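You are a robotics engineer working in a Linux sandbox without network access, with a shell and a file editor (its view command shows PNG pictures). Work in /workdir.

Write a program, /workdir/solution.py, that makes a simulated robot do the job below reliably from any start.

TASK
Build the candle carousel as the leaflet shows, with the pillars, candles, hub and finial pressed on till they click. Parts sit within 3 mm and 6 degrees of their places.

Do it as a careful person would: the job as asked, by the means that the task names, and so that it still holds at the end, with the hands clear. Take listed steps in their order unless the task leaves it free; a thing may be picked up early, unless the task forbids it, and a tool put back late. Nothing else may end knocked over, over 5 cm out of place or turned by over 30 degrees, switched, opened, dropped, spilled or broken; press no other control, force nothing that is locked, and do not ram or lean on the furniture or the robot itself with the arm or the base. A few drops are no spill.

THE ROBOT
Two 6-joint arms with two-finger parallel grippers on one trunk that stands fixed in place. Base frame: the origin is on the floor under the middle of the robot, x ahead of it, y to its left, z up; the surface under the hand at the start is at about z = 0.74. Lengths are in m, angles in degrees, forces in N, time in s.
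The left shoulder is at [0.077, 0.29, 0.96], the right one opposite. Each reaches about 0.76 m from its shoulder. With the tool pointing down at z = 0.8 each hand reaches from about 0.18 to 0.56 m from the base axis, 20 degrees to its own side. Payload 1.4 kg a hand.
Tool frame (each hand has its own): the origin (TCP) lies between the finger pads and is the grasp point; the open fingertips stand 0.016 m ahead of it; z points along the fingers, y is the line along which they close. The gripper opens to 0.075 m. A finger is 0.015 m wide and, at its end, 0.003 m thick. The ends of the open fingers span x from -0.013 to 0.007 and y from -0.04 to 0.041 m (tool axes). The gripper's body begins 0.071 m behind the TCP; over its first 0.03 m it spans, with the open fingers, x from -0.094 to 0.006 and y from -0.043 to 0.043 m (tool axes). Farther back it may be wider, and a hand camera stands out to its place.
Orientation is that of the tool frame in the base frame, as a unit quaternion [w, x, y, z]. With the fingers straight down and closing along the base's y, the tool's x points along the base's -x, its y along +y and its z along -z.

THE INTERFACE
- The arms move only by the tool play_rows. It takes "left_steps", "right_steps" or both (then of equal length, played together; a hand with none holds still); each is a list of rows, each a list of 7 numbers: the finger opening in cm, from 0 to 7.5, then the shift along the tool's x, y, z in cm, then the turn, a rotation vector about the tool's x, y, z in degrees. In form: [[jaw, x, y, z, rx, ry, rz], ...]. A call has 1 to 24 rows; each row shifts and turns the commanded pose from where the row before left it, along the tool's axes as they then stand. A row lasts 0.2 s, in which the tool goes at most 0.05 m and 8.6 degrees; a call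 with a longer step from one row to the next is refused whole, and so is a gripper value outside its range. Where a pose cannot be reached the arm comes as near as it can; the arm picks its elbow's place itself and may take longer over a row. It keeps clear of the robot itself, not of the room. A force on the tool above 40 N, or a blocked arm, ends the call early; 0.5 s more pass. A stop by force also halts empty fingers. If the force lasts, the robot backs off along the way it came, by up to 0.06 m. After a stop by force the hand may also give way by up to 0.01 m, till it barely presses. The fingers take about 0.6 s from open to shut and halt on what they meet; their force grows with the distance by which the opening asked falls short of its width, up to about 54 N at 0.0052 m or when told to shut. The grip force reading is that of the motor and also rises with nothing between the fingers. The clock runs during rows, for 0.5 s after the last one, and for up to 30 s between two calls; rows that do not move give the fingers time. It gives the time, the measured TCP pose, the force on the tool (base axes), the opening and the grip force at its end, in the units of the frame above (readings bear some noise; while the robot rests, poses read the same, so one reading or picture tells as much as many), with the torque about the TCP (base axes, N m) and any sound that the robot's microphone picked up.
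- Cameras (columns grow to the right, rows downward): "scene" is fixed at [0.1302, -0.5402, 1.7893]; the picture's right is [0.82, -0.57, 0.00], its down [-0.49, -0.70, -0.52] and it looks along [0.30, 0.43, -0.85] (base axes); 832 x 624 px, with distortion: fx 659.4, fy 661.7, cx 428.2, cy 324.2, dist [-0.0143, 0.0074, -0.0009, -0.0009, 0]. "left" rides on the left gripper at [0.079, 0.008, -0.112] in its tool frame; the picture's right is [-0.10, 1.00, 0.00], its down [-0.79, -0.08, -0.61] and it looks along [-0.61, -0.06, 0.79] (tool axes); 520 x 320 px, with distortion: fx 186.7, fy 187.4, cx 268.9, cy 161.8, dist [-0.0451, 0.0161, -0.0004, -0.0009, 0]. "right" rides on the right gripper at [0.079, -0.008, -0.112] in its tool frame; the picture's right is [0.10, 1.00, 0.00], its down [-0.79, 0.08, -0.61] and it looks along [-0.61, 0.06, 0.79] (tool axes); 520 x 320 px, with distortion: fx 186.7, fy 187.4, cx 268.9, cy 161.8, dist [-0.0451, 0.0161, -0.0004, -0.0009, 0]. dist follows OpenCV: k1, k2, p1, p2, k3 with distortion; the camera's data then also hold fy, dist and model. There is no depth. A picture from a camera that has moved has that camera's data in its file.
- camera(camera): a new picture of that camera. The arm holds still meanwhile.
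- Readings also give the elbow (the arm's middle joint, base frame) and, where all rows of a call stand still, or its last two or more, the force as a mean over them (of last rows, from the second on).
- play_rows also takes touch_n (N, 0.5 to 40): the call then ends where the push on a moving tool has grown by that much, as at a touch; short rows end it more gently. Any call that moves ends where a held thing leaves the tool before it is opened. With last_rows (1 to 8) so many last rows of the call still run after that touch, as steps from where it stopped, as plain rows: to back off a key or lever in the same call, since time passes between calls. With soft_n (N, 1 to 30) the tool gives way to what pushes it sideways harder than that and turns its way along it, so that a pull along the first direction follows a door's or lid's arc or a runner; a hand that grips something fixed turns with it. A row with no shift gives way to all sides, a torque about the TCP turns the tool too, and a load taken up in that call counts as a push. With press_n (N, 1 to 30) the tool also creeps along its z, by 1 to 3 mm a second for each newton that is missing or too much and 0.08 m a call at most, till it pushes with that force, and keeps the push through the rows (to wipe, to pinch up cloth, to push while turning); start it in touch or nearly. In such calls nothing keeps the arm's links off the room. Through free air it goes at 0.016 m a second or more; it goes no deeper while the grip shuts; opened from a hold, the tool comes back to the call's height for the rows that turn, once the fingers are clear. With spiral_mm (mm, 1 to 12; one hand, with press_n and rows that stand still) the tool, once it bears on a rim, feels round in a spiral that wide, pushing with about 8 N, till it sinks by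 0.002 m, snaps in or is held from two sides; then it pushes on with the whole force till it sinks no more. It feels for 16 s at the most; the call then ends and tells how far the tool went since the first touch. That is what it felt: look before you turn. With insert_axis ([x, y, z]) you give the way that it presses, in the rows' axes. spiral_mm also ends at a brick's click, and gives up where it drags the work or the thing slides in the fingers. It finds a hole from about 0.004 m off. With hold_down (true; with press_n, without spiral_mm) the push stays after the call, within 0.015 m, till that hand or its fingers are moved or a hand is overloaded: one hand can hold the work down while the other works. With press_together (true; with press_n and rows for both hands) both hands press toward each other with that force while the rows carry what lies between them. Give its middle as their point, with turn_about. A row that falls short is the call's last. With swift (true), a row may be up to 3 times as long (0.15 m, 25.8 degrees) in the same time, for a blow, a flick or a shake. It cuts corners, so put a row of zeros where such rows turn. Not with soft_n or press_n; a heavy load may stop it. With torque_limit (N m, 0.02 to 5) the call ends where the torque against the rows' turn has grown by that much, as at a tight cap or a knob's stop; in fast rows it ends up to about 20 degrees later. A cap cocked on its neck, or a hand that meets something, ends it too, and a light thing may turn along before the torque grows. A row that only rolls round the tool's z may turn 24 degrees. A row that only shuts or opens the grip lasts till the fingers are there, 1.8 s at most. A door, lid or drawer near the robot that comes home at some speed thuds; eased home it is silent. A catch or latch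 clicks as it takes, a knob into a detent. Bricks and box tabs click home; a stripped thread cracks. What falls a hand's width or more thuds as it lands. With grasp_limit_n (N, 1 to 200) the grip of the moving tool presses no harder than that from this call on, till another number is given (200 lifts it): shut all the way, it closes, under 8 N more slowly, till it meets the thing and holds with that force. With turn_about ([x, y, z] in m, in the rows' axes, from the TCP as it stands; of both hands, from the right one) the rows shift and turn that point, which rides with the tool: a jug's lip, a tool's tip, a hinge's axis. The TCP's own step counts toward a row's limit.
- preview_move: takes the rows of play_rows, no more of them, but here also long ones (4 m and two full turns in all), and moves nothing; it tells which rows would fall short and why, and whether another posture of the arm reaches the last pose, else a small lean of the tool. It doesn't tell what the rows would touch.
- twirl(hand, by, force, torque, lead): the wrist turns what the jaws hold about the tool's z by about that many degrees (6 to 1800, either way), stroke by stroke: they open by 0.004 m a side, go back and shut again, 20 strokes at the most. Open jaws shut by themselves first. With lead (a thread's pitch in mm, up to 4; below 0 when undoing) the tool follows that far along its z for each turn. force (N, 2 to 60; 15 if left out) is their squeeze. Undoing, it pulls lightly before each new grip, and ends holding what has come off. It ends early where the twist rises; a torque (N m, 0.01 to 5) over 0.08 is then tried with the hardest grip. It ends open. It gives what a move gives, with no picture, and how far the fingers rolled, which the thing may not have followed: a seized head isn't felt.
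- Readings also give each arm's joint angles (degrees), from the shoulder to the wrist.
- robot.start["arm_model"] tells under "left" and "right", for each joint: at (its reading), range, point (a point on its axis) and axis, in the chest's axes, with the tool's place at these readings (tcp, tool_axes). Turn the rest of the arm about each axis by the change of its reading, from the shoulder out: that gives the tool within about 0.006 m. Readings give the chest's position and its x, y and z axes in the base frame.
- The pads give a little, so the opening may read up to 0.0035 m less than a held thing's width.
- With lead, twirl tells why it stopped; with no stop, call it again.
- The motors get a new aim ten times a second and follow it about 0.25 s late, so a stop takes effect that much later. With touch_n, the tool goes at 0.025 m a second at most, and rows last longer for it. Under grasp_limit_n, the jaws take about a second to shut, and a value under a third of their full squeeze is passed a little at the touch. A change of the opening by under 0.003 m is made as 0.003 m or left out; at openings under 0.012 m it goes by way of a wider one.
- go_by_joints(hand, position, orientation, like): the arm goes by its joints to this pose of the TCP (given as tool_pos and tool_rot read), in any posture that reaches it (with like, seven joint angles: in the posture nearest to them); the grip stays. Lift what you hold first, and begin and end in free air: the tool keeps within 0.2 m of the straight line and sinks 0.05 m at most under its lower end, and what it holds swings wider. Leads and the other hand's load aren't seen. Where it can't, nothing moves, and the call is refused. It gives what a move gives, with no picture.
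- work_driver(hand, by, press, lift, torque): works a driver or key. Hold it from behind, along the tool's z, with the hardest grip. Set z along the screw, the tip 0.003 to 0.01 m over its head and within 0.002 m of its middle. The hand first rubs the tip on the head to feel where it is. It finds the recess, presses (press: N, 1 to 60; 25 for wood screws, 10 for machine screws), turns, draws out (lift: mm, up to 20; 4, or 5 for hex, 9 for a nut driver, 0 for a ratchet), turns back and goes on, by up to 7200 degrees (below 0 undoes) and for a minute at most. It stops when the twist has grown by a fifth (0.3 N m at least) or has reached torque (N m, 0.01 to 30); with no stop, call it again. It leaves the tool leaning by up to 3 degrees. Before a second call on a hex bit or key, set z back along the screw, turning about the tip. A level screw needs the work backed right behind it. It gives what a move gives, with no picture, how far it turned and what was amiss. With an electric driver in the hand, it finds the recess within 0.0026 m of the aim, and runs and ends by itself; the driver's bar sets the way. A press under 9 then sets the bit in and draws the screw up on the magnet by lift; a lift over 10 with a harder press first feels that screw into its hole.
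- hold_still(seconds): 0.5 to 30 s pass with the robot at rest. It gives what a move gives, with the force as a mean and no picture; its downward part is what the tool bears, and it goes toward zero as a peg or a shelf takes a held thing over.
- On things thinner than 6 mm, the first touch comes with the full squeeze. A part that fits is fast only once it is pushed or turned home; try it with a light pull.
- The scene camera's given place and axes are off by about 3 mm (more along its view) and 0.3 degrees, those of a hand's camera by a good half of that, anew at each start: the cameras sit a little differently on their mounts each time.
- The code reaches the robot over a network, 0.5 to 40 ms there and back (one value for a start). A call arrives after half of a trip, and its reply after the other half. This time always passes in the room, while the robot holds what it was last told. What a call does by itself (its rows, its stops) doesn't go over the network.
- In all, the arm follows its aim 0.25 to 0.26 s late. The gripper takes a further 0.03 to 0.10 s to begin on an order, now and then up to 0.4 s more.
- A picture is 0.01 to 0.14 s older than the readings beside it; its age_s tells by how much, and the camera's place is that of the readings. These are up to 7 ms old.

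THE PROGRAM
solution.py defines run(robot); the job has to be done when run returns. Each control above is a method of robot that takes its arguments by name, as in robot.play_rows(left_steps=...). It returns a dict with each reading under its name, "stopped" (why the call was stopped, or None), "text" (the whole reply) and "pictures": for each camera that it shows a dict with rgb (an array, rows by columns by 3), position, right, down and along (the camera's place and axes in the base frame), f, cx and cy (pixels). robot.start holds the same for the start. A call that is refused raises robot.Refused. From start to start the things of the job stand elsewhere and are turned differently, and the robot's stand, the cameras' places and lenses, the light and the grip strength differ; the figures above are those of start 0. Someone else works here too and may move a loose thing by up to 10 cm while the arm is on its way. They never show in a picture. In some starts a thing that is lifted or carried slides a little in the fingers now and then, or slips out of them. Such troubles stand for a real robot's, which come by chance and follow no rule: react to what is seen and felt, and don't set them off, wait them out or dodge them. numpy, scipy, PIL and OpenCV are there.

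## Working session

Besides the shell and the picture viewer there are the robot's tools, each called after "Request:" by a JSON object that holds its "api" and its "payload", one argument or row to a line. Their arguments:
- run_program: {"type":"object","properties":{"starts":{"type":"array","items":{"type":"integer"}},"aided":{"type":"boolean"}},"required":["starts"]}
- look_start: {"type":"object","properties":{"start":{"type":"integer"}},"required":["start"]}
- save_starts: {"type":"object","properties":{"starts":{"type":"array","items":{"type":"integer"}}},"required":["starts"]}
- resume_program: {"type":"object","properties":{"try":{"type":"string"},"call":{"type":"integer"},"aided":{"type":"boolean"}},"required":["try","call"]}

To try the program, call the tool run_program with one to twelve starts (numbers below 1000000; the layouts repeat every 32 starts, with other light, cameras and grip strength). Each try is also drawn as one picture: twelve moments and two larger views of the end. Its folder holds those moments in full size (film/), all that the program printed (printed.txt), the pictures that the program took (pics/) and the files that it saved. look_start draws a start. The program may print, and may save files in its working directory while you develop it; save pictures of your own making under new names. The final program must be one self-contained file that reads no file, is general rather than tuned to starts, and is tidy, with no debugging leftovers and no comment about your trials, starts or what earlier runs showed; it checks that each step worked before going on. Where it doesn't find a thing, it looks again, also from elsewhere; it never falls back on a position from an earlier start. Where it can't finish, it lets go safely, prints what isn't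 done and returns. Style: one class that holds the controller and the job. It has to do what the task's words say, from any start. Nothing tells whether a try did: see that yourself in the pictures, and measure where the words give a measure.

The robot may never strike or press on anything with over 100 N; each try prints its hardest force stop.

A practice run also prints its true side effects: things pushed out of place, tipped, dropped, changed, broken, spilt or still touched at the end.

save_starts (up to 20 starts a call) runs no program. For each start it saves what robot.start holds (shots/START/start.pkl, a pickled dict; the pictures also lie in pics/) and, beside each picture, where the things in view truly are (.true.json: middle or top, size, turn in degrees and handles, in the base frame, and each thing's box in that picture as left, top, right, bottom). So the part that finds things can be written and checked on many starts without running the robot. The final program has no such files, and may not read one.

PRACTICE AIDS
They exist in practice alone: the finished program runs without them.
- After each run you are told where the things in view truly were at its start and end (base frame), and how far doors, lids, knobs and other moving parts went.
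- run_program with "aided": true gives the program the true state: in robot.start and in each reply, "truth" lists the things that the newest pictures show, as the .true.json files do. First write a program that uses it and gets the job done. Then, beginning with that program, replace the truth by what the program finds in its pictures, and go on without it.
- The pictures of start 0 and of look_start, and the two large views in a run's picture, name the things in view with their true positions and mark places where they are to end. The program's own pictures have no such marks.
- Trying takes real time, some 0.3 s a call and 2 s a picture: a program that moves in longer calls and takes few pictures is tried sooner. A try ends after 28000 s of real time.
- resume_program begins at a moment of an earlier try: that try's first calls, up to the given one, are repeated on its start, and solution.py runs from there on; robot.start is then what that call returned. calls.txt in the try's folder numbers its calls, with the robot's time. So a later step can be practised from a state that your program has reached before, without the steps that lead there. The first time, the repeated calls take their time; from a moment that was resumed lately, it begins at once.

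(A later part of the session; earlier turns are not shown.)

Request:
{"api": "run_program", "payload": {
  "starts": [309,211,212,214,216,218,220,221,222,223],
  "aided": true
}}

```text
start 309: the program ran to its end; ended at 2332 s after 1373 calls; force stops 0; side effects: none; picture: runs/070_start309/film.png
truly, at the start (base frame, m): carousel base middle [0.378, 0.0, 0.756], turned -90.0 degrees; turntable middle [0.245, -0.523, 0.838], turned 24.0 degrees; fir tree middle [0.195, -0.279, 0.759], turned 71.0 degrees; fir tree middle [0.189, -0.378, 0.751], turned 86.0 degrees; fir tree middle [0.261, -0.331, 0.763], turned -77.0 degrees; three-armed yoke middle [0.547, -0.331, 0.752], turned 71.0 degrees; vane middle [0.399, 0.524, 0.747], turned 135.0 degrees; vane middle [0.308, 0.283, 0.767], turned -5.0 degrees; vane middle [0.301, 0.209, 0.767], turned -5.0 degrees; vane middle [0.527, 0.357, 0.747], turned -68.0 degrees; vane middle [0.574, 0.072, 0.747], turned -118.0 degrees; vane middle [0.19, 0.241, 0.747], turned -96.0 degrees; pillar middle [0.341, -0.168, 0.825], turned -85.0 degrees; candle middle [0.286, -0.172, 0.783], turned -85.0 degrees; pillar middle [0.345, -0.22, 0.825], turned -85.0 degrees; candle middle [0.29, -0.224, 0.783], turned -85.0 degrees
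truly, at the end (base frame, m): carousel base middle [0.424, 0.069, 0.756], turned -63.0 degrees; turntable middle [0.376, 0.583, 0.812], turned 37.0 degrees; fir tree middle [0.326, 0.6, 0.811], turned 37.0 degrees; fir tree middle [0.359, 0.607, 0.765], turned -146.0 degrees; fir tree middle [0.373, 0.635, 0.815], turned -128.0 degrees; three-armed yoke middle [0.406, 0.547, 0.807], turned -141.0 degrees; vane middle [0.486, 0.499, 0.793], turned 12.0 degrees; vane middle [0.398, 0.481, 0.902], turned -166.0 degrees; vane middle [0.46, 0.526, 0.906], turned 62.0 degrees; vane middle [0.425, 0.455, 0.79], turned -117.0 degrees; vane middle [0.387, 0.448, 0.84], turned -142.0 degrees; vane middle [0.5, 0.532, 0.848], turned 35.0 degrees; pillar middle [0.363, 0.109, 0.824], turned -50.0 degrees; pillar middle [0.489, 0.101, 0.824], turned -118.0 degrees; candle middle [0.336, 0.025, 0.797], turned 110.0 degrees; pillar middle [0.419, -0.004, 0.824], turned -35.0 degrees
HALT ('REPRESS', 'pillar', array([488.8,  97.4, 748.4]), 17, 12, 3, np.float64(1.3))
real 2284s robot 2317s clicks 5

start 211: the program ran to its end; ended at 1631 s after 1139 calls; force stops 0; side effects: none; picture: runs/070_start211/film.png
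truly, at the start (base frame, m): carousel base middle [0.559, -0.004, 0.756], turned -96.0 degrees; turntable middle [0.443, -0.436, 0.844], turned -126.0 degrees; fir tree middle [0.365, -0.119, 0.771], turned -95.0 degrees; fir tree middle [0.321, -0.035, 0.771], turned -122.0 degrees; fir tree middle [0.577, -0.16, 0.771], turned -178.0 degrees; three-armed yoke middle [0.646, -0.403, 0.752], turned -105.0 degrees; vane middle [0.44, 0.365, 0.767], turned 0.0 degrees; vane middle [0.444, 0.251, 0.755], turned 82.0 degrees; vane middle [0.316, 0.194, 0.747], turned -87.0 degrees; vane middle [0.455, 0.485, 0.747], turned 136.0 degrees; vane middle [0.698, 0.363, 0.747], turned 10.0 degrees; vane middle [0.63, 0.208, 0.747], turned -151.0 degrees; pillar middle [0.475, -0.176, 0.825], turned -87.0 degrees; candle middle [0.42, -0.179, 0.783], turned -87.0 degrees; pillar middle [0.478, -0.228, 0.825], turned -87.0 degrees; candle middle [0.423, -0.231, 0.783], turned -87.0 degrees
truly, at the end (base frame, m): carousel base middle [0.559, -0.004, 0.756], turned -96.0 degrees; turntable middle [0.559, -0.004, 0.844], turned -174.0 degrees; fir tree middle [0.59, -0.018, 0.802], turned 147.0 degrees; fir tree middle [0.556, 0.03, 0.802], turned -147.0 degrees; fir tree middle [0.531, -0.024, 0.801], turned 83.0 degrees; three-armed yoke middle [0.577, -0.006, 0.901], turned -96.0 degrees; vane middle [0.509, -0.055, 0.962], turned -134.0 degrees; vane middle [0.627, -0.022, 0.962], turned -14.0 degrees; vane middle [0.54, 0.064, 0.962], turned 106.0 degrees; vane middle [0.608, 0.046, 0.962], turned 46.0 degrees; vane middle [0.578, -0.072, 0.962], turned -74.0 degrees; vane middle [0.49, 0.013, 0.962], turned 166.0 degrees; pillar middle [0.632, -0.011, 0.823],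 turned -14.0 degrees; candle middle [0.616, 0.076, 0.797], turned -89.0 degrees; pillar middle [0.529, 0.063, 0.823], turned -104.0 degrees; candle middle [0.462, 0.006, 0.797], turned -63.0 degrees
All parts are built in.
real 1831s robot 1631s clicks 8

start 212: the program ran to its end; ended at 1941 s after 1076 calls; force stops 1, the hardest at 40 N; side effects: none; picture: runs/070_start212/film.png
truly, at the start (base frame, m): carousel base middle [0.513, 0.17, 0.756], turned -100.0 degrees; turntable middle [0.323, -0.274, 0.844], turned 156.0 degrees; fir tree middle [0.288, 0.192, 0.771], turned -16.0 degrees; fir tree middle [0.494, -0.012, 0.771], turned -173.0 degrees; fir tree middle [0.601, -0.018, 0.771], turned 168.0 degrees; three-armed yoke middle [0.704, -0.182, 0.752], turned 89.0 degrees; vane middle [0.332, 0.609, 0.747], turned 152.0 degrees; vane middle [0.409, 0.42, 0.755], turned -180.0 degrees; vane middle [0.39, 0.365, 0.767], turned 0.0 degrees; vane middle [0.54, 0.515, 0.767], turned 0.0 degrees; vane middle [0.604, 0.373, 0.747], turned 162.0 degrees; vane middle [0.485, 0.61, 0.747], turned 32.0 degrees; pillar middle [0.412, -0.026, 0.825], turned -96.0 degrees; candle middle [0.358, -0.021, 0.783], turned -96.0 degrees; pillar middle [0.407, -0.078, 0.825], turned -96.0 degrees; candle middle [0.353, -0.073, 0.783], turned -96.0 degrees
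truly, at the end (base frame, m): carousel base middle [0.516, 0.049, 0.756], turned -166.0 degrees; turntable middle [0.516, 0.049, 0.845], turned -25.0 degrees; fir tree middle [0.55, 0.052, 0.802], turned 114.0 degrees; fir tree middle [0.496, 0.077, 0.801], turned 168.0 degrees; three-armed yoke middle [0.498, 0.054, 0.901], turned 75.0 degrees; vane middle [0.57, 0.097, 0.961], turned 41.0 degrees; vane middle [0.503, 0.12, 0.961], turned 101.0 degrees; vane middle [0.558, -0.304, 0.749], turned 133.0 degrees; vane middle [0.347, 0.251, 0.749], turned 51.0 degrees; vane middle [0.583, 0.027, 0.962], turned -19.0 degrees; vane middle [0.449, 0.074, 0.961], turned 161.0 degrees; pillar middle [0.446, 0.068, 0.823], turned -110.0 degrees; candle middle [0.446, -0.02, 0.797], turned -117.0 degrees; pillar middle [0.568, 0.1, 0.824], turned -176.0 degrees; candle middle [0.611, 0.022, 0.797], turned -126.0 degrees; pillar middle [0.535, -0.022, 0.824], turned 84.0 degrees
HALT ('REPRESS', 'pillar', array([548.4,  30.3, 749.1]), 15, 10, 2, np.float64(-0.0))
real 2204s robot 1931s clicks 5

start 214: the program ran to its end; ended at 1103 s after 812 calls; force stops 0; side effects: none; picture: runs/070_start214/film.png
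truly, at the start (base frame, m): carousel base middle [0.478, 0.035, 0.756], turned 2.0 degrees; turntable middle [0.323, -0.527, 0.838], turned -78.0 degrees; fir tree middle [0.52, -0.222, 0.771], turned -143.0 degrees; fir tree middle [0.231, -0.012, 0.771], turned 20.0 degrees; fir tree middle [0.372, -0.124, 0.771], turned -133.0 degrees; three-armed yoke middle [0.645, -0.361, 0.752], turned -167.0 degrees; vane middle [0.371, 0.43, 0.751], turned 71.0 degrees; vane middle [0.367, 0.336, 0.767], turned -15.0 degrees; vane middle [0.305, 0.193, 0.757], turned 85.0 degrees; vane middle [0.602, 0.338, 0.747], turned -29.0 degrees; vane middle [0.254, 0.242, 0.747], turned 113.0 degrees; vane middle [0.586, 0.22, 0.747], turned 4.0 degrees; pillar middle [0.407, -0.202, 0.825], turned -95.0 degrees; candle middle [0.352, -0.197, 0.783], turned -95.0 degrees; pillar middle [0.402, -0.254, 0.825], turned -95.0 degrees; candle middle [0.348, -0.249, 0.783], turned -95.0 degrees
truly, at the end (base frame, m): carousel base middle [0.478, 0.035, 0.756], turned 2.0 degrees; turntable middle [0.478, 0.035, 0.844], turned -30.0 degrees; fir tree middle [0.512, 0.035, 0.801], turned 63.0 degrees; fir tree middle [0.461, 0.005, 0.801], turned -169.0 degrees; fir tree middle [0.46, 0.064, 0.802], turned -146.0 degrees; three-armed yoke middle [0.495, 0.026, 0.901], turned -118.0 degrees; vane middle [0.519, -0.023, 0.962], turned -55.0 degrees; vane middle [0.448, -0.03, 0.961], turned -115.0 degrees; vane middle [0.407, 0.028, 0.962], turned -175.0 degrees; vane middle [0.508, 0.099, 0.962], turned 65.0 degrees; vane middle [0.437, 0.093, 0.962], turned 125.0 degrees; vane middle [0.548, 0.041, 0.962], turned 5.0 degrees; pillar middle [0.416, -0.004, 0.823], turned -64.0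 degrees; candle middle [0.482, -0.063, 0.797], turned -89.0 degrees; pillar middle [0.475, 0.108, 0.823], turned -123.0 degrees; candle middle [0.561, 0.087, 0.797], turned -98.0 degrees
All parts are built in.
real 1217s robot 1103s clicks 8

start 216: the program ran to its end; ended at 1450 s after 994 calls; force stops 0; side effects: none; picture: runs/070_start216/film.png
truly, at the start (base frame, m): carousel base middle [0.547, -0.003, 0.756], turned -83.0 degrees; turntable middle [0.483, -0.424, 0.844], turned -107.0 degrees; fir tree middle [0.681, -0.217, 0.771], turned 157.0 degrees; fir tree middle [0.322, -0.16, 0.771], turned -6.0 degrees; fir tree middle [0.322, -0.412, 0.771], turned 168.0 degrees; three-armed yoke middle [0.79, -0.352, 0.752], turned -39.0 degrees; vane middle [0.431, 0.36, 0.753], turned 77.0 degrees; vane middle [0.31, 0.207, 0.744], turned -57.0 degrees; vane middle [0.44, 0.215, 0.767], turned 0.0 degrees; vane middle [0.566, 0.484, 0.747], turned -171.0 degrees; vane middle [0.697, 0.302, 0.747], turned 29.0 degrees; vane middle [0.59, 0.215, 0.767], turned 0.0 degrees; pillar middle [0.474, -0.173, 0.825], turned -89.0 degrees; candle middle [0.419, -0.174, 0.783], turned -89.0 degrees; pillar middle [0.475, -0.225, 0.825], turned -89.0 degrees; candle middle [0.42, -0.226, 0.783], turned -89.0 degrees
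truly, at the end (base frame, m): carousel base middle [0.547, -0.003, 0.756], turned -83.0 degrees; turntable middle [0.547, -0.003, 0.844], turned -121.0 degrees; fir tree middle [0.518, 0.015, 0.802], turned 84.0 degrees; fir tree middle [0.577, 0.014, 0.801], turned -80.0 degrees; fir tree middle [0.546, -0.037, 0.801], turned 136.0 degrees; three-armed yoke middle [0.566, -0.001, 0.901], turned -83.0 degrees; vane middle [0.604, 0.039, 0.962], turned 37.0 degrees; vane middle [0.482, 0.026, 0.962], turned 156.0 degrees; vane middle [0.555, -0.073, 0.962], turned -83.0 degrees; vane middle [0.539, 0.068, 0.962], turned 97.0 degrees; vane middle [0.612, -0.031, 0.962], turned -23.0 degrees; vane middle [0.49, -0.045, 0.962], turned -143.0 degrees; pillar middle [0.62, 0.006, 0.823], turned -117.0 degrees; candle middle [0.606, -0.081, 0.797], turned -58.0 degrees; pillar middle [0.503, 0.055, 0.823], turned -107.0 degrees; candle middle [0.585, 0.088, 0.797], turned -117.0 degrees
All parts are built in.
real 1636s robot 1450s clicks 8

start 218: the program ran to its end; ended at 1244 s after 891 calls; force stops 0; side effects: none; picture: runs/070_start218/film.png
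truly, at the start (base frame, m): carousel base middle [0.552, 0.097, 0.756], turned -82.0 degrees; turntable middle [0.415, -0.317, 0.844], turned -152.0 degrees; fir tree middle [0.534, -0.074, 0.771], turned 128.0 degrees; fir tree middle [0.569, -0.356, 0.771], turned 113.0 degrees; fir tree middle [0.366, -0.024, 0.771], turned -154.0 degrees; three-armed yoke middle [0.611, -0.222, 0.752], turned 82.0 degrees; vane middle [0.44, 0.465, 0.767], turned 0.0 degrees; vane middle [0.316, 0.322, 0.747], turned 55.0 degrees; vane middle [0.44, 0.315, 0.767], turned 0.0 degrees; vane middle [0.65, 0.302, 0.747], turned -28.0 degrees; vane middle [0.593, 0.522, 0.747], turned 141.0 degrees; vane middle [0.453, 0.6, 0.747], turned 159.0 degrees; pillar middle [0.473, -0.078, 0.825], turned -90.0 degrees; candle middle [0.418, -0.078, 0.783], turned -90.0 degrees; pillar middle [0.473, -0.13, 0.825], turned -90.0 degrees; candle middle [0.418, -0.13, 0.783], turned -90.0 degrees
truly, at the end (base frame, m): carousel base middle [0.552, 0.097, 0.756], turned -82.0 degrees; turntable middle [0.552, 0.097, 0.844], turned 79.0 degrees; fir tree middle [0.529, 0.071, 0.802], turned 77.0 degrees; fir tree middle [0.541, 0.129, 0.801], turned -6.0 degrees; three-armed yoke middle [0.541, 0.112, 0.901], turned 38.0 degrees; vane middle [0.526, 0.031, 0.962], turned -111.0 degrees; vane middle [0.482, 0.086, 0.962], turned -171.0 degrees; vane middle [0.596, 0.042, 0.962], turned -51.0 degrees; vane middle [0.622, 0.108, 0.962], turned 9.0 degrees; vane middle [0.578, 0.163, 0.962], turned 69.0 degrees; vane middle [0.508, 0.152, 0.962], turned 129.0 degrees; pillar middle [0.624, 0.107, 0.823], turned -111.0 degrees; candle middle [0.612, 0.02, 0.797], turned -62.0 degrees;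 pillar middle [0.507, 0.155, 0.823], turned -93.0 degrees; candle middle [0.455, 0.084, 0.797], turned -62.0 degrees; pillar middle [0.524, 0.03, 0.823], turned -103.0 degrees
All parts are built in.
real 1432s robot 1244s clicks 8

start 220: the program ran to its end; ended at 1445 s after 941 calls; force stops 0; side effects: none; picture: runs/070_start220/film.png
truly, at the start (base frame, m): carousel base middle [0.443, 0.005, 0.756], turned -83.0 degrees; turntable middle [0.324, -0.532, 0.83], turned 5.0 degrees; fir tree middle [0.247, 0.03, 0.771], turned -157.0 degrees; fir tree middle [0.443, -0.212, 0.771], turned -1.0 degrees; fir tree middle [0.256, -0.104, 0.771], turned -108.0 degrees; three-armed yoke middle [0.551, -0.416, 0.752], turned -98.0 degrees; vane middle [0.202, 0.3, 0.744], turned -67.0 degrees; vane middle [0.358, 0.377, 0.752], turned -81.0 degrees; vane middle [0.34, 0.215, 0.767], turned 0.0 degrees; vane middle [0.555, 0.437, 0.747], turned 5.0 degrees; vane middle [0.646, 0.276, 0.747], turned 127.0 degrees; vane middle [0.482, 0.159, 0.747], turned 29.0 degrees; pillar middle [0.381, -0.203, 0.825], turned -104.0 degrees; candle middle [0.327, -0.19, 0.783], turned -104.0 degrees; pillar middle [0.368, -0.254, 0.825], turned -104.0 degrees; candle middle [0.315, -0.24, 0.783], turned -104.0 degrees
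truly, at the end (base frame, m): carousel base middle [0.443, 0.004, 0.756], turned -83.0 degrees; turntable middle [0.443, 0.004, 0.844], turned 147.0 degrees; fir tree middle [0.459, -0.026, 0.801], turned -153.0 degrees; fir tree middle [0.409, 0.006, 0.802], turned -25.0 degrees; three-armed yoke middle [0.462, 0.007, 0.901], turned -83.0 degrees; vane middle [0.476, -0.059, 0.962], turned -62.0 degrees; vane middle [0.372, 0.007, 0.962], turned 177.0 degrees; vane middle [0.405, -0.055, 0.962], turned -123.0 degrees; vane middle [0.514, 0.001, 0.962], turned -3.0 degrees; vane middle [0.41, 0.067, 0.962], turned 117.0 degrees; vane middle [0.481, 0.064, 0.962], turned 57.0 degrees; pillar middle [0.415, -0.063, 0.823], turned -67.0 degrees; candle middle [0.481, 0.095, 0.797], turned -107.0 degrees; pillar middle [0.399, 0.063, 0.823], turned -92.0 degrees; candle middle [0.346, -0.008, 0.797], turned 58.0 degrees; pillar middle [0.516, 0.014, 0.823], turned -62.0 degrees
All parts are built in.
real 1712s robot 1445s clicks 8

start 221: the program ran to its end; ended at 1108 s after 792 calls; force stops 0; side effects: none; picture: runs/070_start221/film.png
truly, at the start (base frame, m): carousel base middle [0.415, 0.038, 0.756], turned -95.0 degrees; turntable middle [0.362, -0.422, 0.83], turned 179.0 degrees; fir tree middle [0.479, -0.135, 0.771], turned -149.0 degrees; fir tree middle [0.21, -0.356, 0.771], turned 99.0 degrees; fir tree middle [0.213, -0.106, 0.771], turned 63.0 degrees; three-armed yoke middle [0.625, -0.297, 0.752], turned -105.0 degrees; vane middle [0.372, 0.525, 0.747], turned 173.0 degrees; vane middle [0.357, 0.335, 0.755], turned 19.0 degrees; vane middle [0.41, 0.236, 0.764], turned -3.0 degrees; vane middle [0.595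, 0.462, 0.747], turned -104.0 degrees; vane middle [0.49, 0.34, 0.767], turned 0.0 degrees; vane middle [0.24, 0.314, 0.747], turned 109.0 degrees; pillar middle [0.373, -0.128, 0.825], turned -90.0 degrees; candle middle [0.318, -0.128, 0.783], turned -90.0 degrees; pillar middle [0.373, -0.18, 0.825], turned -90.0 degrees; candle middle [0.318, -0.18, 0.783], turned -90.0 degrees
truly, at the end (base frame, m): carousel base middle [0.415, 0.038, 0.756], turned -95.0 degrees; turntable middle [0.415, 0.038, 0.844], turned 103.0 degrees; fir tree middle [0.405, 0.006, 0.802], turned -57.0 degrees; fir tree middle [0.448, 0.046, 0.801], turned 152.0 degrees; fir tree middle [0.392, 0.063, 0.801], turned 128.0 degrees; three-armed yoke middle [0.434, 0.037, 0.901], turned -95.0 degrees; vane middle [0.348, 0.016, 0.962], turned -162.0 degrees; vane middle [0.362, 0.086, 0.962], turned 138.0 degrees; vane middle [0.43, 0.107, 0.962], turned 78.0 degrees; vane middle [0.468, -0.009, 0.962], turned -42.0 degrees; vane middle [0.482, 0.06, 0.962], turned 18.0 degrees; vane middle [0.4, -0.031, 0.962], turned -102.0 degrees; pillar middle [0.487, 0.032, 0.823], turned -120.0 degrees; candle middle [0.456, -0.05, 0.797], turned -80.0 degrees; pillar middle [0.373, -0.021, 0.823], turned -101.0 degrees; candle middle [0.471, 0.119, 0.797], turned -111.0 degrees
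All parts are built in.
real 1261s robot 1108s clicks 8

start 222: the program ran to its end; ended at 2582 s after 1671 calls; force stops 0; side effects: carousel vane3 on the floor; picture: runs/070_start222/film.png
truly, at the start (base frame, m): carousel base middle [0.55, -0.003, 0.756], turned -88.0 degrees; turntable middle [0.404, -0.506, 0.838], turned 38.0 degrees; fir tree middle [0.369, -0.144, 0.771], turned -71.0 degrees; fir tree middle [0.62, -0.203, 0.771], turned 158.0 degrees; fir tree middle [0.313, -0.269, 0.771], turned 166.0 degrees; three-armed yoke middle [0.664, -0.361, 0.752], turned 18.0 degrees; vane middle [0.462, 0.386, 0.752], turned -28.0 degrees; vane middle [0.44, 0.29, 0.767], turned 0.0 degrees; vane middle [0.44, 0.215, 0.767], turned 0.0 degrees; vane middle [0.76, 0.288, 0.747], turned -13.0 degrees; vane middle [0.59, 0.29, 0.767], turned 0.0 degrees; vane middle [0.613, 0.191, 0.747], turned -69.0 degrees; pillar middle [0.516, -0.186, 0.825], turned -92.0 degrees; candle middle [0.461, -0.184, 0.783], turned -92.0 degrees; pillar middle [0.515, -0.238, 0.825], turned -92.0 degrees; candle middle [0.46, -0.236, 0.783], turned -92.0 degrees
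truly, at the end (base frame, m): carousel base middle [0.551, -0.003, 0.756], turned -88.0 degrees; turntable middle [0.551, -0.003, 0.845], turned -177.0 degrees; fir tree middle [0.549, 0.03, 0.801], turned -53.0 degrees; fir tree middle [0.523, -0.022, 0.802], turned 117.0 degrees; fir tree middle [0.581, -0.019, 0.801], turned -119.0 degrees; three-armed yoke middle [0.542, 0.012, 0.901], turned 32.0 degrees; vane middle [0.492, 0.034, 0.962], turned 148.0 degrees; vane middle [0.613, -0.04, 0.961], turned -31.0 degrees; vane middle [0.614, 0.031, 0.961], turned 29.0 degrees; vane middle [0.316, 0.035, 0.009], turned 38.0 degrees; vane middle [0.55, -0.074, 0.962], turned -91.0 degrees; vane middle [0.554, 0.068, 0.961], turned 89.0 degrees; pillar middle [0.624, -0.001, 0.823], turned -14.0 degrees; candle middle [0.597, 0.083, 0.797], turned -115.0 degrees; pillar middle [0.516, -0.068, 0.823], turned -40.0 degrees; candle middle [0.602, -0.087, 0.797], turned -24.0 degrees
Not done: 1 x vane not built in, 1 x finial not built in
real 2387s robot 2582s clicks 7

start 223: the program ran to its end; ended at 1062 s after 811 calls; force stops 0; side effects: none; picture: runs/070_start223/film.png
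truly, at the start (base frame, m): carousel base middle [0.522, 0.108, 0.756], turned -72.0 degrees; turntable middle [0.411, -0.412, 0.838], turned 78.0 degrees; fir tree middle [0.469, -0.216, 0.771], turned 8.0 degrees; fir tree middle [0.296, -0.025, 0.771], turned 19.0 degrees; fir tree middle [0.557, -0.116, 0.771], turned 131.0 degrees; three-armed yoke middle [0.612, -0.28, 0.752], turned -162.0 degrees; vane middle [0.354, 0.589, 0.747], turned -77.0 degrees; vane middle [0.4, 0.414, 0.755], turned 45.0 degrees; vane middle [0.263, 0.217, 0.747], turned -97.0 degrees; vane middle [0.587, 0.493, 0.747], turned 34.0 degrees; vane middle [0.54, 0.39, 0.767], turned 0.0 degrees; vane middle [0.54, 0.315, 0.767], turned 0.0 degrees; pillar middle [0.423, -0.078, 0.825], turned -90.0 degrees; candle middle [0.368, -0.078, 0.783], turned -90.0 degrees; pillar middle [0.423, -0.13, 0.825], turned -90.0 degrees; candle middle [0.368, -0.13, 0.783], turned -90.0 degrees
truly, at the end (base frame, m): carousel base middle [0.521, 0.107, 0.756], turned -72.0 degrees; turntable middle [0.521, 0.107, 0.844], turned -124.0 degrees; fir tree middle [0.493, 0.126, 0.801], turned -158.0 degrees; fir tree middle [0.552, 0.122, 0.801], turned -82.0 degrees; fir tree middle [0.519, 0.073, 0.801], turned -90.0 degrees; three-armed yoke middle [0.539, 0.112, 0.901], turned -72.0 degrees; vane middle [0.576, 0.151, 0.962], turned 39.0 degrees; vane middle [0.587, 0.081, 0.962], turned -21.0 degrees; vane middle [0.51, 0.177, 0.962], turned 99.0 degrees; vane middle [0.532, 0.037, 0.962], turned -81.0 degrees; vane middle [0.466, 0.063, 0.962], turned -141.0 degrees; vane middle [0.455, 0.133, 0.962], turned 159.0 degrees; pillar middle [0.506, 0.036, 0.823], turned -41.0 degrees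; candle middle [0.594, 0.041, 0.797], turned -52.0 degrees; pillar middle [0.467, 0.156, 0.823], turned -78.0 degrees; candle middle [0.428, 0.077, 0.797], turned -43.0 degrees
All parts are built in.
real 1157s robot 1062s clicks 8
```

```bash
cd /workdir && cat lg.sh && ./lg.sh 70.309 'MOVE|TROUBLE|RELEASED|REPRESS|THROUGH|POKE|heard|GONE|SIGHT (base|turn|yoke|hub)' 1 200 150 | sed -e 's/array//g' -e 's/grip.*//' | cut -c1-150
```

```text
#!/bin/bash
# lg.sh RUN[.START] pattern [from] [count] [width]
r=${1%%.*}; s='*'; [[ $1 == *.* ]] && s=${1##*.}
f=$(ls -d /workdir/runs/$(printf %03d $r)_start$s | head -1)/log.txt
grep -n -E "$2" $f | sed 's/  */ /g; s/\[ /[/g' | tail -n +${3:-1} | head -${4:-60} | cut -c1-${5:-170}
8:[0] SIGHT yoke 0.74 new [564. -341.8 740. ] False 
10:[0] SIGHT hub 0.85 new [197.9 100.6 740. ] False 
38:[29] SIGHT base 1.11 new [378. -4. 740.] False 
39:[29] SIGHT turntable 1.18 new [245.2 -527.9 740. ] False 
53:[44] RELEASED vane 0.54/194 [5.5 -6.4 -0.5] tilt 1.5
100:[127] RELEASED vane 0.51/107 [-2.1 -3.4 -0.2] tilt 0.6
116:[153] TROUBLE the jaws missed the vane
121:[153] MOVE vane right cost 9.6 from [597.4 114.8 750.8] to ('table', ([421. , -437.9, 752.3])) 
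129:[180] TROUBLE something keeps the jaws from the vane
140:[180] MOVE finial left cost 8.3 from [183. -9.8 747.8] to ('table', ([259.8, 492.1, 747.8])) 
154:[226] RELEASED finial 0.85/48 [0.2 -1.4 1.3] tilt 0.6
163:[226] MOVE vane right cost 9.7 from [590.8 115.7 752.1] to ('table', ([550.3, -127.5, 752.3])) 
181:[265] RELEASED vane 0.74/147 [2.1 -4.1 -2.5] tilt 0.3
213:[314] RELEASED vane 0.72/210 [-0.8 2. -1.8] tilt 4.8
220:[314] MOVE turntable right cost 0.5 from [245. -526.8 739.8] to ('base', ([377.9, -4.2, 744.9])) 
250:[366] RELEASED turntable 0.89/138 [-0.1 -0.1 -0.4] tilt 0.2
261:[366] MOVE tree right cost 2.0 from [258.8 -305.1 744.5] to ('turntable', ([354.1, 19.5, 768.8])) 
285:[406] RELEASED tree 0.86/49 [0. -0. 0.2] tilt 0.4
292:[406] MOVE tree right cost 13.7 from [157.4 -379.5 754.6] to ('table', ([427.1, -443.6, 755.3])) 
305:[451] RELEASED tree 0.74/93 [-0.2 3.5 1.4] tilt 0.3
314:[451] MOVE tree right cost 3.3 from [166.7 -279.1 747.6] to ('turntable', ([368.1, -36.7, 769.7])) 
340:[496] RELEASED tree 0.43/78 [-0. 0. 5.2] tilt 1.3
350:[496] REPRESS tree [366. -36.7 773.3] 0 0 0 5.1
361:[513] RELEASED tree 0.45/79 [-0.1 -0.2 7. ] tilt 0.8
372:[513] MOVE tree right cost 0.9 from [365.3 -35.9 775.2] to ('turntable', ([365.4, -36. , 768.4])) 
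396:[555] RELEASED tree 0.67/75 [-0.1 -0. 0.6] tilt 0.0
403:[555] POKE tree -60 cost 0.5
413:[576] MOVE tree right cost 9.1 from [423.1 -442.5 755.1] to ('table', ([540.1, 30. , 755.3])) 
426:[617] RELEASED tree 0.86/64 [-0.5 -7.1 5.1] tilt 3.4
434:[617] MOVE tree right cost 2.5 from [532.4 26.6 755. ] to ('turntable', ([402.2, -27.8, 768.8])) 
437:[622] SIGHT base 0.65 was 0.59 [377.1 -3.7 740. ] False [-0.6 0.6 -0.8]
457:[652] RELEASED tree 0.58/89 [-0.1 -0. 1.4] tilt 0.4
466:[652] MOVE pillar right cost 1.0 from [344.3 -224.1 749.7] to ('base', ([451.1, -4.5, 747.1])) 
483:[700] play r 22 {'firm': True} at [451.1 -2.8 836.4] w 15.5 heard: snap
486:[703] RELEASED pillar 0.82/127 [-0.1 0.1 1.5] tilt 0.1
493:[703] MOVE pillar left cost 0.5 from [340.2 -172.2 749.6] to ('base', ([341.5, 59.1, 747.4])) 
513:[756] play l 22 {'firm': True} at [340.1 60.5 833.7] w 15.5 heard: snap
516:[758] RELEASED pillar 0.79/207 [-0. 0.1 0.1] tilt 0.0
524:[758] MOVE pillar right cost 0.6 from [348.6 -276.1 749.7] to ('base', ([341.4, -67.6, 747.8])) 
539:[803] play r 22 {'firm': True} at [340. -65.6 836.9] w 15.8 heard: snap
542:[805] RELEASED pillar 1.00/28 [-0. -0. 2.] tilt 0.0
548:[805] MOVE candle right cost 0.6 from [293.7 -280.5 746.2] to ('base', ([427.1, -89.2, 760. ])) 
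564:[846] play r 21 {'firm': True} at [425.2 -88.8 807.5] w 12.5 heard: snap
567:[848] RELEASED candle 0.83/53 [-0. -0. -0.2] tilt 0.0
574:[848] MOVE candle left cost 0.6 from [285.8 -176.5 746.1] to ('base', ([426.8, 81.1, 759.7])) 
598:[916] play l 21 {'firm': True} at [425.1 83. 806. ] w 12.5 heard: snap
601:[918] RELEASED candle 0.69/69 [-0. -0. 2.2] tilt 0.1
607:[918] MOVE candle right cost 0.6 from [289.9 -228.7 746.2] to ('base', ([279.8, -4.5, 760.1])) 
622:[966] play r 21 {'firm': True} at [281. -6.3 807.7] w 12.5 heard: snap
625:[968] RELEASED candle 0.83/55 [0. 0. -0.4] tilt 0.0
631:[968] MOVE yoke right cost 3.4 from [563.4 -341.4 739.9] to ('base', ([378.5, -4.1, 888.1])) 
651:[1014] RELEASED yoke 0.79/190 [0.4 -0.2 0.2] tilt 0.1
658:[1014] MOVE hub right cost 1.5 from [198.1 99.9 739.7] to ('turntable', ([377.9, -4. , 931.5])) 
677:[1060] play r 23 {'firm': True} at [378.8 -3.8 957.9] w 55.1 heard: snap
681:[1062] RELEASED hub 0.71/211 [0.1 -0. 0.6] tilt 0.0
687:[1062] MOVE vane right cost 2.5 from [502.9 -251.6 752. ] to ('hub', ([364.8, -17.7, 961.2])) 
707:[1098] RELEASED vane 0.95/174 [0.5 0.1 0.9] tilt 2.2
714:[1098] MOVE vane left cost 2.6 from [347.4 443.5 751.9] to ('hub', ([394.8, -10. , 961. ])) 
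733:[1137] RELEASED vane 0.53/65 [0.6 0. -0. ] tilt 2.6
739:[1137] POKE vane -30 cost 0.1
748:[1160] MOVE vane left cost -0.1 from [248.9 209.6 765.1] to ('hub', ([379.7, 14. , 960.7])) 
766:[1204] RELEASED vane 0.90/110 [0.3 -0. -0.1] tilt 1.4
771:[1204] POKE vane -60 cost 0.1
779:[1228] POKE vane -15 cost 0.1
788:[1254] MOVE vane left cost -0.1 from [255.8 284.5 765.1] to ('hub', ([380.9, 14.7, 960.6])) 
806:[1291] RELEASED vane 0.79/91 [0.3 -0.1 -0.4] tilt 1.6
811:[1291] MOVE vane left cost 3.0 from [194.2 289.1 751.6] to ('hub', ([393.6, -14.5, 960.9])) 
829:[1327] RELEASED vane 0.76/77 [0.4 0. -0.1] tilt 2.0
834:[1327] POKE vane 60 cost 0.1
843:[1356] MOVE vane left cost 3.3 from [507.2 400.8 751.8] to ('hub', ([373.4, -21. , 961. ])) 
863:[1401] RELEASED vane 0.78/65 [0.4 0. -0.2] tilt 2.1
868:[1401] MOVE finial left cost 3.4 from [259.5 490. 747.9] to ('hub', ([378.4, -4.2, 960.7])) 
887:[1433] play l 3 at [375.9 9.1 998.3] w 17.5 heard: pop, pop, pop
888:[1433] play l 1 at [378.1 4.6 1011.5] w 17.5 heard: snap, snap, snap
912:[1502] play l 19 {'firm': True} at [376.7 4.4 983.6] w 17.5 heard: snap, pop, pop, pop
914:[1502] play l 1 {'firm': True} at [377.7 4.4 984.1] w 31.7 heard: snap
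916:[1504] RELEASED finial 0.65/26 [-0. 0. 1.4] tilt 0.0
922:[1504] REPRESS pillar [451.1 -3.6 747.4] 12 6 2 -0.2
923:[1504] THROUGH 3.9 -30 ('left', ([0.1, -0.3, -0.9]), ([0.3, 0.9, -0.3]))
924:[1504] POKE vane -30 cost 0.2
933:[1534] REPRESS pillar [341.3 59.3 747.7] 12 6 2 -0.1
934:[1534] THROUGH 2.2 0 ('left', ([0.8, -0.2, -0.5]), ([-0.5, 0.1, -0.9]))
938:[1561] play l 23 {'firm': True} at [330.7 48.6 910.3] w 0.0 left hand out of reach, approached as far as the arm can: row 9 (row 9: the arm would 
944:[1563] REPRESS pillar [341.5 -67.4 747.6] 12 7 3 0.0
945:[1563] THROUGH 2.6 0 ('right', ([0.3, 0.9, -0.2]), ([-0.2, 0.2, 0.9]))
947:[1585] play r 20 {'firm': True} at [340.1 -74.7 907.5] w 0.0 heard: snap
954:[1587] REPRESS pillar [451.4 -3.8 747.5] 13 7 2 -0.3
955:[1587] THROUGH 3.1 0 ('left', ([-0. , -0.3, -0.9]), ([-0. , 0.9, -0.3]))
957:[1609] play l 20 {'firm': True} at [436.1 -1. 913. ] w 0.0 heard: snap
963:[1610] GONE? finial 0.17/27 0.56 [378.7 -4.6 962.3]
966:[1610] REPRESS pillar [341. 59.1 747.6] 14 7 1 -0.1
967:[1610] THROUGH 2.1 0 ('left', ([0.8, -0.2, -0.5]), ([-0.5, 0.1, -0.9]))
971:[1631] play l 23 {'firm': True} at [330.9 48.1 910.8] w 0.0 left hand out of reach, approached as far as the arm can: row 9 (row 9: the arm would 
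977:[1633] REPRESS pillar [341.6 -67.7 747.6] 15 9 2 -0.2
978:[1633] THROUGH 2.5 0 ('right', ([0.3, 0.9, -0.2]), ([-0.2, 0.2, 0.9]))
980:[1656] play r 20 {'firm': True} at [341.9 -74.8 906.3] w 0.0 heard: snap
986:[1657] GONE? finial 0.19/27 0.57 [378.6 -4.5 962.2]
988:[1657] REPRESS pillar [451.2 -4. 747.5] 16 9 1 -0.3
989:[1657] THROUGH 3.1 0 ('left', ([-0. , -0.3, -0.9]), ([-0. , 0.9, -0.3]))
991:[1678] play l 20 {'firm': True} at [436.4 -1. 914. ] w 0.0 heard: snap
997:[1679] GONE? finial 0.15/27 0.58 [378.6 -4.7 962.4]
1000:[1685] play l 16 at [344.4 32.2 1005.9] w 51.5 heard: pop, pop, pop
1014:[1696] REPRESS pillar [451. -4. 747.5] 17 12 3 -0.3
1015:[1696] THROUGH 2.4 0 ('left', ([-0. , -0.3, -0.9]), ([-0. , 0.9, -0.3]))
1016:[1710] play l 22 at [442.7 18.7 955.5] w 0.0 heard: thud
1027:[1725] REPRESS pillar [341.3 59. 747.5] 17 12 3 -0.1
1028:[1725] THROUGH 1.8 0 ('left', ([0.8, -0.2, -0.5]), ([-0.5, 0.1, -0.9]))
1039:[1749] REPRESS pillar [342.5 -68. 747.6] 17 12 3 -0.3
1040:[1749] THROUGH 2.5 0 ('right', ([0.3, 0.9, -0.2]), ([-0.2, 0.2, 0.9]))
1050:[1781] REPRESS pillar [452. -3.7 747.5] 17 12 3 -0.3
1051:[1781] THROUGH 2.6 0 ('left', ([-0. , -0.3, -0.9]), ([-0. , 0.9, -0.3]))
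1062:[1812] REPRESS pillar [341.7 58.4 748.1] 17 12 3 0.4
1063:[1812] THROUGH 2.0 0 ('left', ([0.8, -0.2, -0.5]), ([-0.5, 0.1, -0.9]))
1074:[1836] REPRESS pillar [343.6 -68.8 747.8] 17 12 3 -0.2
1075:[1836] THROUGH 2.5 0 ('right', ([0.3, 0.9, -0.2]), ([-0.2, 0.2, 0.9]))
1085:[1868] REPRESS pillar [452.4 -3.5 747.6] 17 12 3 -0.3
1086:[1868] THROUGH 2.6 0 ('left', ([-0. , -0.3, -0.9]), ([-0. , 0.9, -0.3]))
1096:[1896] REPRESS pillar [341.9 58.5 748.3] 17 12 3 0.5
1097:[1896] THROUGH 2.0 0 ('right', ([0.3, 0.2, -0.9]), ([-0.8, -0.5, -0.3]))
1106:[1926] REPRESS pillar [344.6 -68.7 747.8] 17 12 3 -0.2
1107:[1926] THROUGH 2.5 0 ('right', ([0.3, 0.9, -0.2]), ([-0.2, 0.2, 0.9]))
1117:[1953] REPRESS pillar [453.3 -3.4 747.6] 17 12 3 -0.3
1118:[1953] THROUGH 2.6 0 ('left', ([-0. , -0.3, -0.9]), ([-0. , 0.9, -0.3]))
1129:[1981] REPRESS pillar [343.1 59. 748.2] 17 12 3 0.5
1130:[1981] THROUGH 1.8 0 ('right', ([0.3, 0.2, -0.9]), ([-0.8, -0.5, -0.3]))
1139:[2012] REPRESS pillar [346.1 -68. 748. ] 17 12 3 -0.1
1140:[2012] THROUGH 2.7 0 ('right', ([0.5, 0.8, -0.2]), ([-0.4, 0.4, 0.8]))
1152:[2036] REPRESS hub [383.3 -5.5 929.5] 17 12 3 -1.6
1159:[2036] REPRESS finial [383.4 -5.6 960.3] 17 12 3 1.6
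1165:[2055] TROUBLE the jaws missed the finial
1172:[2055] REPRESS pillar [455.6 -3.7 747.5] 17 12 3 -0.3
1173:[2055] THROUGH 2.7 0 ('left', ([-0. , -0.3, -0.9]), ([-0. , 0.9, -0.3]))
1184:[2083] REPRESS pillar [345.2 58.4 748.3] 17 12 3 0.5
1185:[2083] THROUGH 2.0 0 ('right', ([0.3, 0.2, -0.9]), ([-0.8, -0.5, -0.3]))
1194:[2113] REPRESS pillar [346.9 -68.6 748. ] 17 12 3 -0.2
1195:[2113] THROUGH 2.5 0 ('right', ([0.5, 0.8, -0.2]), ([-0.4, 0.4, 0.8]))
1207:[2136] REPRESS candle [433.6 -90.4 760.1] 17 12 3 -0.5
1210:[2144] SIGHT base 0.64 was 0.02 [423.6 65.2 740. ] False [39.7 70.9 -1.4]
1214:[2144] TROUBLE the candle lies otherwise than expected
1223:[2144] GONE? yoke 0.04/79 0.07 [423.3 64.2 887.4]
1224:[2144] GONE? vane 0.03/76 -0.59 [404.5 61.6 956.3]
1225:[2144] GONE? vane 0.04/93 -0.83 [435.1 49.9 956.7]
1226:[2144] GONE? vane 0.03/93 -0.77 [429.7 82.3 957.2]
1227:[2144] GONE? vane 0.05/83 -0.63 [411.2 79.2 957.4]
1228:[2144] GONE? vane 0.00/95 -0.90 [441.8 67.5 957.3]
1229:[2144] GONE? vane 0.07/92 -0.65 [416.4 46.9 957.6]
1230:[2144] REPRESS candle [428.8 162.2 760. ] 17 12 3 1.0
1236:[2167] GONE? yoke 0.14/51 -0.11 [423.7 63.9 887.5]
1245:[2198] RELEASED candle 0.74/69 [0. 0. 0.3] tilt 0.0
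1250:[2198] GONE? yoke 0.13/43 -0.11 [423.7 64.3 887.6]
1259:[2198] GONE? yoke 0.13/111 0.04 [424. 64.7 887.6]
1260:[2198] GONE? finial 0.00/26 -0.03 [423.8 65.7 958.5]
1261:[2198] REPRESS hub [423.8 65.6 927.8] 17 12 3 -1.9
1267:[2217] GONE? yoke 0.18/278 -0.28 [423.9 64.3 887.6]
1271:[2230] TROUBLE the jaws missed the hub
1276:[2230] GONE? yoke 0.20/33 -0.03 [423.9 64.4 887.6]
1279:[2230] REPRESS candle [336. 20.4 760.2] 17 12 3 1.0
1295:[2269] RELEASED candle 0.66/63 [0. -0. 2.2] tilt 0.1
1308:[2269] GONE? yoke 0.09/114 0.06 [423.9 64.3 887.7]
1309:[2269] GONE? finial 0.00/26 -0.02 [423.5 65.9 959.6]
1313:[2269] REPRESS finial [423.5 65.9 959.6] 17 12 3 0.8
1317:[2303] GONE? yoke 0.12/210 -0.25 [424.3 64.1 887.8]
1321:[2317] TROUBLE the jaws missed the finial
1330:[2317] GONE? yoke 0.08/79 0.13 [424. 64.3 887.8]
1335:[2317] REPRESS pillar [488.8 97.4 748.4] 17 12 3 1.3
```

```bash
cd /workdir && sed -n '868,916p;938,941p;988,1020p' runs/070_start309/log.txt | sed 's/  */ /g' | cut -c1-330
```

```text
[1401] MOVE finial left cost 3.4 from [259.5 490. 747.9] to ('hub', array([378.4, -4.2, 960.7])) grip [ 0. 0. 20.] [ 0.9 0. -0.5] [0. 1. 0.]
[1408] LOOK 251 left moved [ 0.1 -0.2 0.1 -0.1 -0. -0.2] 0.21s fini 0.00/38
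[1408] DOUBT finial 0.00/38 -1.00 1.00 [259.5 490. 747.9]
[1408] SIGHT finial 0.82 was 0.00 [315.9 560.1 747.6] False [56.4 70.1 -0.3]
[1408] confirm finial 0.00/38 True [56.3 70. -0.2] [-1. -1.8 -8.9]
[1408] LOOK 251 left moved [ 0. -0. -0. -0. 0. -0.] 0.13s 
[1410] LOOK 252 left moved [ 0.5 0.1 -0.1 -0. 0. 0.3] 0.42s 
[1410] confirm finial 0.90/37 True [ 0.1 0. -0. ] [-0. -0. -0.2]
[1412] LOOK 253 left moved [-0.7 -0. 0.2 -0.2 0. -0. ] 0.19s 
[1415] shut 17.5 18.6 [-0.7 1.3 -0.6]
[1417] LOOK 254 left moved [ 0.3 0.2 -0.2 0.1 0. -0. ] 0.25s fini 0.78/29
[1417] load 0.78/29
[1422] LOOK 255 left moved [ 0.3 0.3 1.1 -0. -0.1 0.1] 0.77s vane 0.51/44 fini 0.70/30
[1422] load 0.70/30
[1422] LOOK 256 scene moved [-0. -0. -0. 0. -0. 0.] 1.67s hub 0.40/22 yoke 0.40/48 tray 0.50/355
[1422] DOUBT tray 0.50/355 0.46 1.00 [330.2 277.4 740. ]
[1425] LOOK 257 left moved [ 0.4 -0. -0.2 0. -0.1 0.1] 0.35s fini 0.65/31
[1425] load 0.65/31
[1432] down 10 0.0,0.2,3.1/0.0 -0.5,-0.1,0.9/0.0 0.8,-0.9,-0.9/0.0 1.1,-1.6,-1.1/0.0 0.7,-1.7,-1.0/0.5 1.1,-1.6,-1.2/1.0 1.0,-0.7,-1.5/1.5
[1433] play l 3 at [375.9 9.1 998.3] w 17.5 heard: pop, pop, pop
[1433] play l 1 at [ 378.1 4.6 1011.5] w 17.5 heard: snap, snap, snap
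[1434] LOOK 258 scene moved [ 0. -0. -0. 0. 0. 0.] 0.69s hub 0.34/20 yoke 0.36/44 tray 0.47/371
[1434] DOUBT tray 0.47/371 0.47 1.00 [330.2 277.4 740. ]
[1434] LOOK 259 left moved [-0.3 -1.2 -0.3 -0. 0.1 -0.2] 0.54s yoke 0.53/133 fini 0.77/31
[1434] load 0.77/31
[1443] down 10 -0.1,0.3,2.4/0.0 -0.4,0.1,-0.4/0.0 1.1,-0.0,-1.6/0.0 1.2,0.1,-1.5/0.0 0.7,-1.7,-1.5/0.5 0.5,-2.2,-1.9/1.0 1.7,-0.9,-2.3/1.5
[1446] LOOK 260 left moved [ 0.4 0.4 0.4 -0. 0. 0.2] 0.88s fini 0.92/28
[1446] load 0.92/28
[1452] down 10 -0.3,0.4,2.0/0.0 0.3,-0.6,0.8/0.0 0.9,-1.3,1.1/0.0 0.6,-1.4,1.1/0.5 0.4,-0.5,0.6/1.0 -0.3,-1.4,0.2/1.5
[1455] LOOK 261 left moved [-0.2 -0.2 0. -0. -0. -0.1] 0.64s fini 0.87/30
[1455] load 0.87/30
[1465] down 13 -0.2,0.6,2.1/0.0 -0.1,-0.0,1.1/0.0 0.2,0.3,0.9/0.0 0.3,-1.8,1.0/0.5 0.9,-1.2,0.8/1.0 0.5,-1.0,0.6/1.5
[1468] LOOK 262 scene moved [ 0. -0. -0. -0. 0. 0.] 0.99s hub 0.27/18 yoke 0.41/43 tray 0.47/371
[1468] DOUBT tray 0.47/371 0.46 1.00 [330.2 277.4 740. ]
[1468] LOOK 263 left moved [ 0.4 0.3 0.2 -0. 0. 0.2] 0.47s fini 0.87/30
[1468] load 0.87/30
[1477] down 12 -0.9,-0.6,2.1/0.0 -0.5,-0.7,1.1/0.0 -0.1,-1.2,1.1/0.0 -0.1,-1.8,1.5/0.5 0.7,-1.1,0.7/1.0 0.2,-2.0,1.0/1.0 0.3,-2.2,0.6/1.5
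[1479] LOOK 264 left moved [-0.3 -0.3 0. -0.1 0. -0.2] 0.29s fini 0.77/31
[1479] load 0.77/31
[1485] down 9 0.7,0.2,3.2/0.0 1.5,0.2,1.1/0.0 2.7,-0.6,1.1/0.0 2.6,-0.0,1.2/0.5 0.8,-0.6,0.7/1.0 1.2,-0.8,0.5/1.5
[1488] LOOK 265 left moved [ 0.5 0.1 0. -0. -0.1 0.2] 0.47s fini 0.90/31
[1488] load 0.90/31
[1497] down 13 0.7,-0.0,2.7/0.0 0.2,-0.0,1.0/0.0 -0.3,-0.8,-0.8/0.0 -0.8,-0.8,-3.3/0.0 -0.4,0.0,-4.9/0.0 -0.1,-0.6,-8.6/0.0 0.2,-0.5,-9.6/0.0
[1497] home [-0.4 2.2 1.9] [ 0. -0.2 -0.1] soft 6.8
[1502] play l 19 {'firm': True} at [376.7 4.4 983.6] w 17.5 heard: snap, pop, pop, pop
[1502] push 14 [-0.4 -1.4 -1. ] 1
[1502] play l 1 {'firm': True} at [377.7 4.4 984.1] w 31.7 heard: snap
[1504] LOOK 266 left moved [-0.3 -0.9 0.5 -0.2 -0. -0.2] 0.52s vane 0.52/40
[1504] RELEASED finial 0.65/26 [-0. 0. 1.4] tilt 0.0
[1561] play l 23 {'firm': True} at [330.7 48.6 910.3] w 0.0 left hand out of reach, approached as far as the arm can: row 9 (row 9: the arm would meet the robot's body; short by 0.013 m and 3.0 degrees) | heard: pop | stops so far: 2 | stopped in row 10 (left 
[1561] push 20.0 [-1.8 -2.4 -0.3] 0

[1563] CHECKPOINT c1087 call 1087 real 1747 robot 967
[1657] REPRESS pillar [451.2 -4. 747.5] 16 9 1 -0.3
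[1657] THROUGH 3.1 0 ('left', array([-0. , -0.3, -0.9]), array([-0. , 0.9, -0.3]))
[1670] LOOK 281 left moved [0.4 0.5 0.2 0.1 0. 0. ] 0.72s hub 0.34/96 fini 0.24/83 fing 0.27/46 fing 0.26/51
[1678] play l 20 {'firm': True} at [436.4 -1. 914. ] w 0.0 heard: snap
[1678] push 15 [-3.4 0.1 -0.8] 1

[1679] CHECKPOINT c1136 call 1136 real 1838 robot 1041
[1679] STEP None
[1679] LOOK 282 scene moved [-0. 0. -0. -0. -0. -0.] 0.97s hub 0.23/36 fini 0.15/27
[1679] GONE? finial 0.15/27 0.58 [378.6 -4.7 962.4]
[1679] DOUBT tray 0.60/247 0.41 1.00 [330.4 277.5 740.2]
[1679] SIGHT tray 0.62 was 0.60 [330.2 277.6 740. ] False [-0.2 0.1 -0.2]
[1685] play l 16 at [ 344.4 32.2 1005.9] w 51.5 heard: pop, pop, pop
[1685] LOOK 283 left moved [ 0. -1.1 -0.2 0.3 0.3 -0.2] 0.71s turn 0.28/52 tree 0.00/30 pill 0.06/17 tree 0.08/39 base 0.09/100 hub 0.09/55 pill 0.02/51 pill 0.03/34 cand 0.28/30 yoke 0.03/220 vane 0.10/160 vane 0.00/67 vane 0.09/61 vane 0.10/160 vane 0.06/32 vane 0.12/86 fini 0.00/39
[1685] DOUBT base 0.09/100 0.06 0.43 [378. -4. 741.2]
[1696] LOOK 284 right moved [-0.1 -0. 0. -0.3 -0.3 0.1] 1.07s turn 0.08/96 cand 0.05/41 tree 0.07/56 pill 0.05/79 tree 0.04/22 hub 0.02/32 pill 0.10/77 pill 0.01/49 cand 0.00/44 yoke 0.19/169 vane 0.24/112 vane 0.31/60 vane 0.23/37 vane 0.14/118 tray 0.34/174 base 0.03/81
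[1696] DOUBT base 0.03/81 0.04 0.27 [378. -4.1 741.2]
[1696] DOUBT tray 0.34/174 0.73 0.90 [330.4 277.5 740.3]
[1696] SIGHT tray 1.07 was 0.34 [328.6 284.1 740. ] False [-1.8 6.6 -0.3]
[1696] INSPECT tur -1.5 can -0.3 tre 0.4 can 0.9 tre 0.5 pil -0.3 tre 0.5 hub -1.5 pil -0.1 pil -0.3 can -0.1 yok -0.6 van -0.4 van 0.1 van 0.7 van 0.8 van 0.6 van 0.9 fin 1.7

[1696] CHECKPOINT c1143 call 1143 real 1880 robot 1078
[1696] STEP None
[1696] LOOK 285 scene moved [-0.2 -0.2 -0.1 0. -0. 0. ] 0.57s turn 0.00/32 tree 0.00/21 hub 0.04/36 pill 0.00/31 pill 0.00/29 yoke 0.01/86 vane 0.01/75 vane 0.02/89 vane 0.00/84 vane 0.13/92 vane 0.02/88 vane 0.00/57 fini 0.00/26 bloc 0.17/43 base 0.02/171
[1696] DOUBT base 0.02/171 -0.06 0.51 [378. -4.2 741.1]
[1696] DOUBT block 0.17/43 0.01 1.00 [ 263.1 -394.4 740.1]
[1696] REPRESS pillar [451. -4. 747.5] 17 12 3 -0.3
[1696] THROUGH 2.4 0 ('left', array([-0. , -0.3, -0.9]), array([-0. , 0.9, -0.3]))
[1710] play l 22 at [442.7 18.7 955.5] w 0.0 heard: thud
[1710] LOOK 286 left moved [ 0.3 -0.5 0.5 0. -0.3 0.2] 0.73s turn 0.00/52 tree 0.01/60 cand 0.00/27 pill 0.00/46 hub 0.08/73 yoke 0.02/114 vane 0.00/25 vane 0.00/100 vane 0.09/187 vane 0.03/107 vane 0.01/118 vane 0.02/49 fini 0.00/76 base 0.14/57 fing 0.18/61 fing 0.29/56
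[1718] push 15 [ 1.9 4.4 -2.9] 0
[1724] push 20 [ 3.8 4.3 -1. ] 0
```

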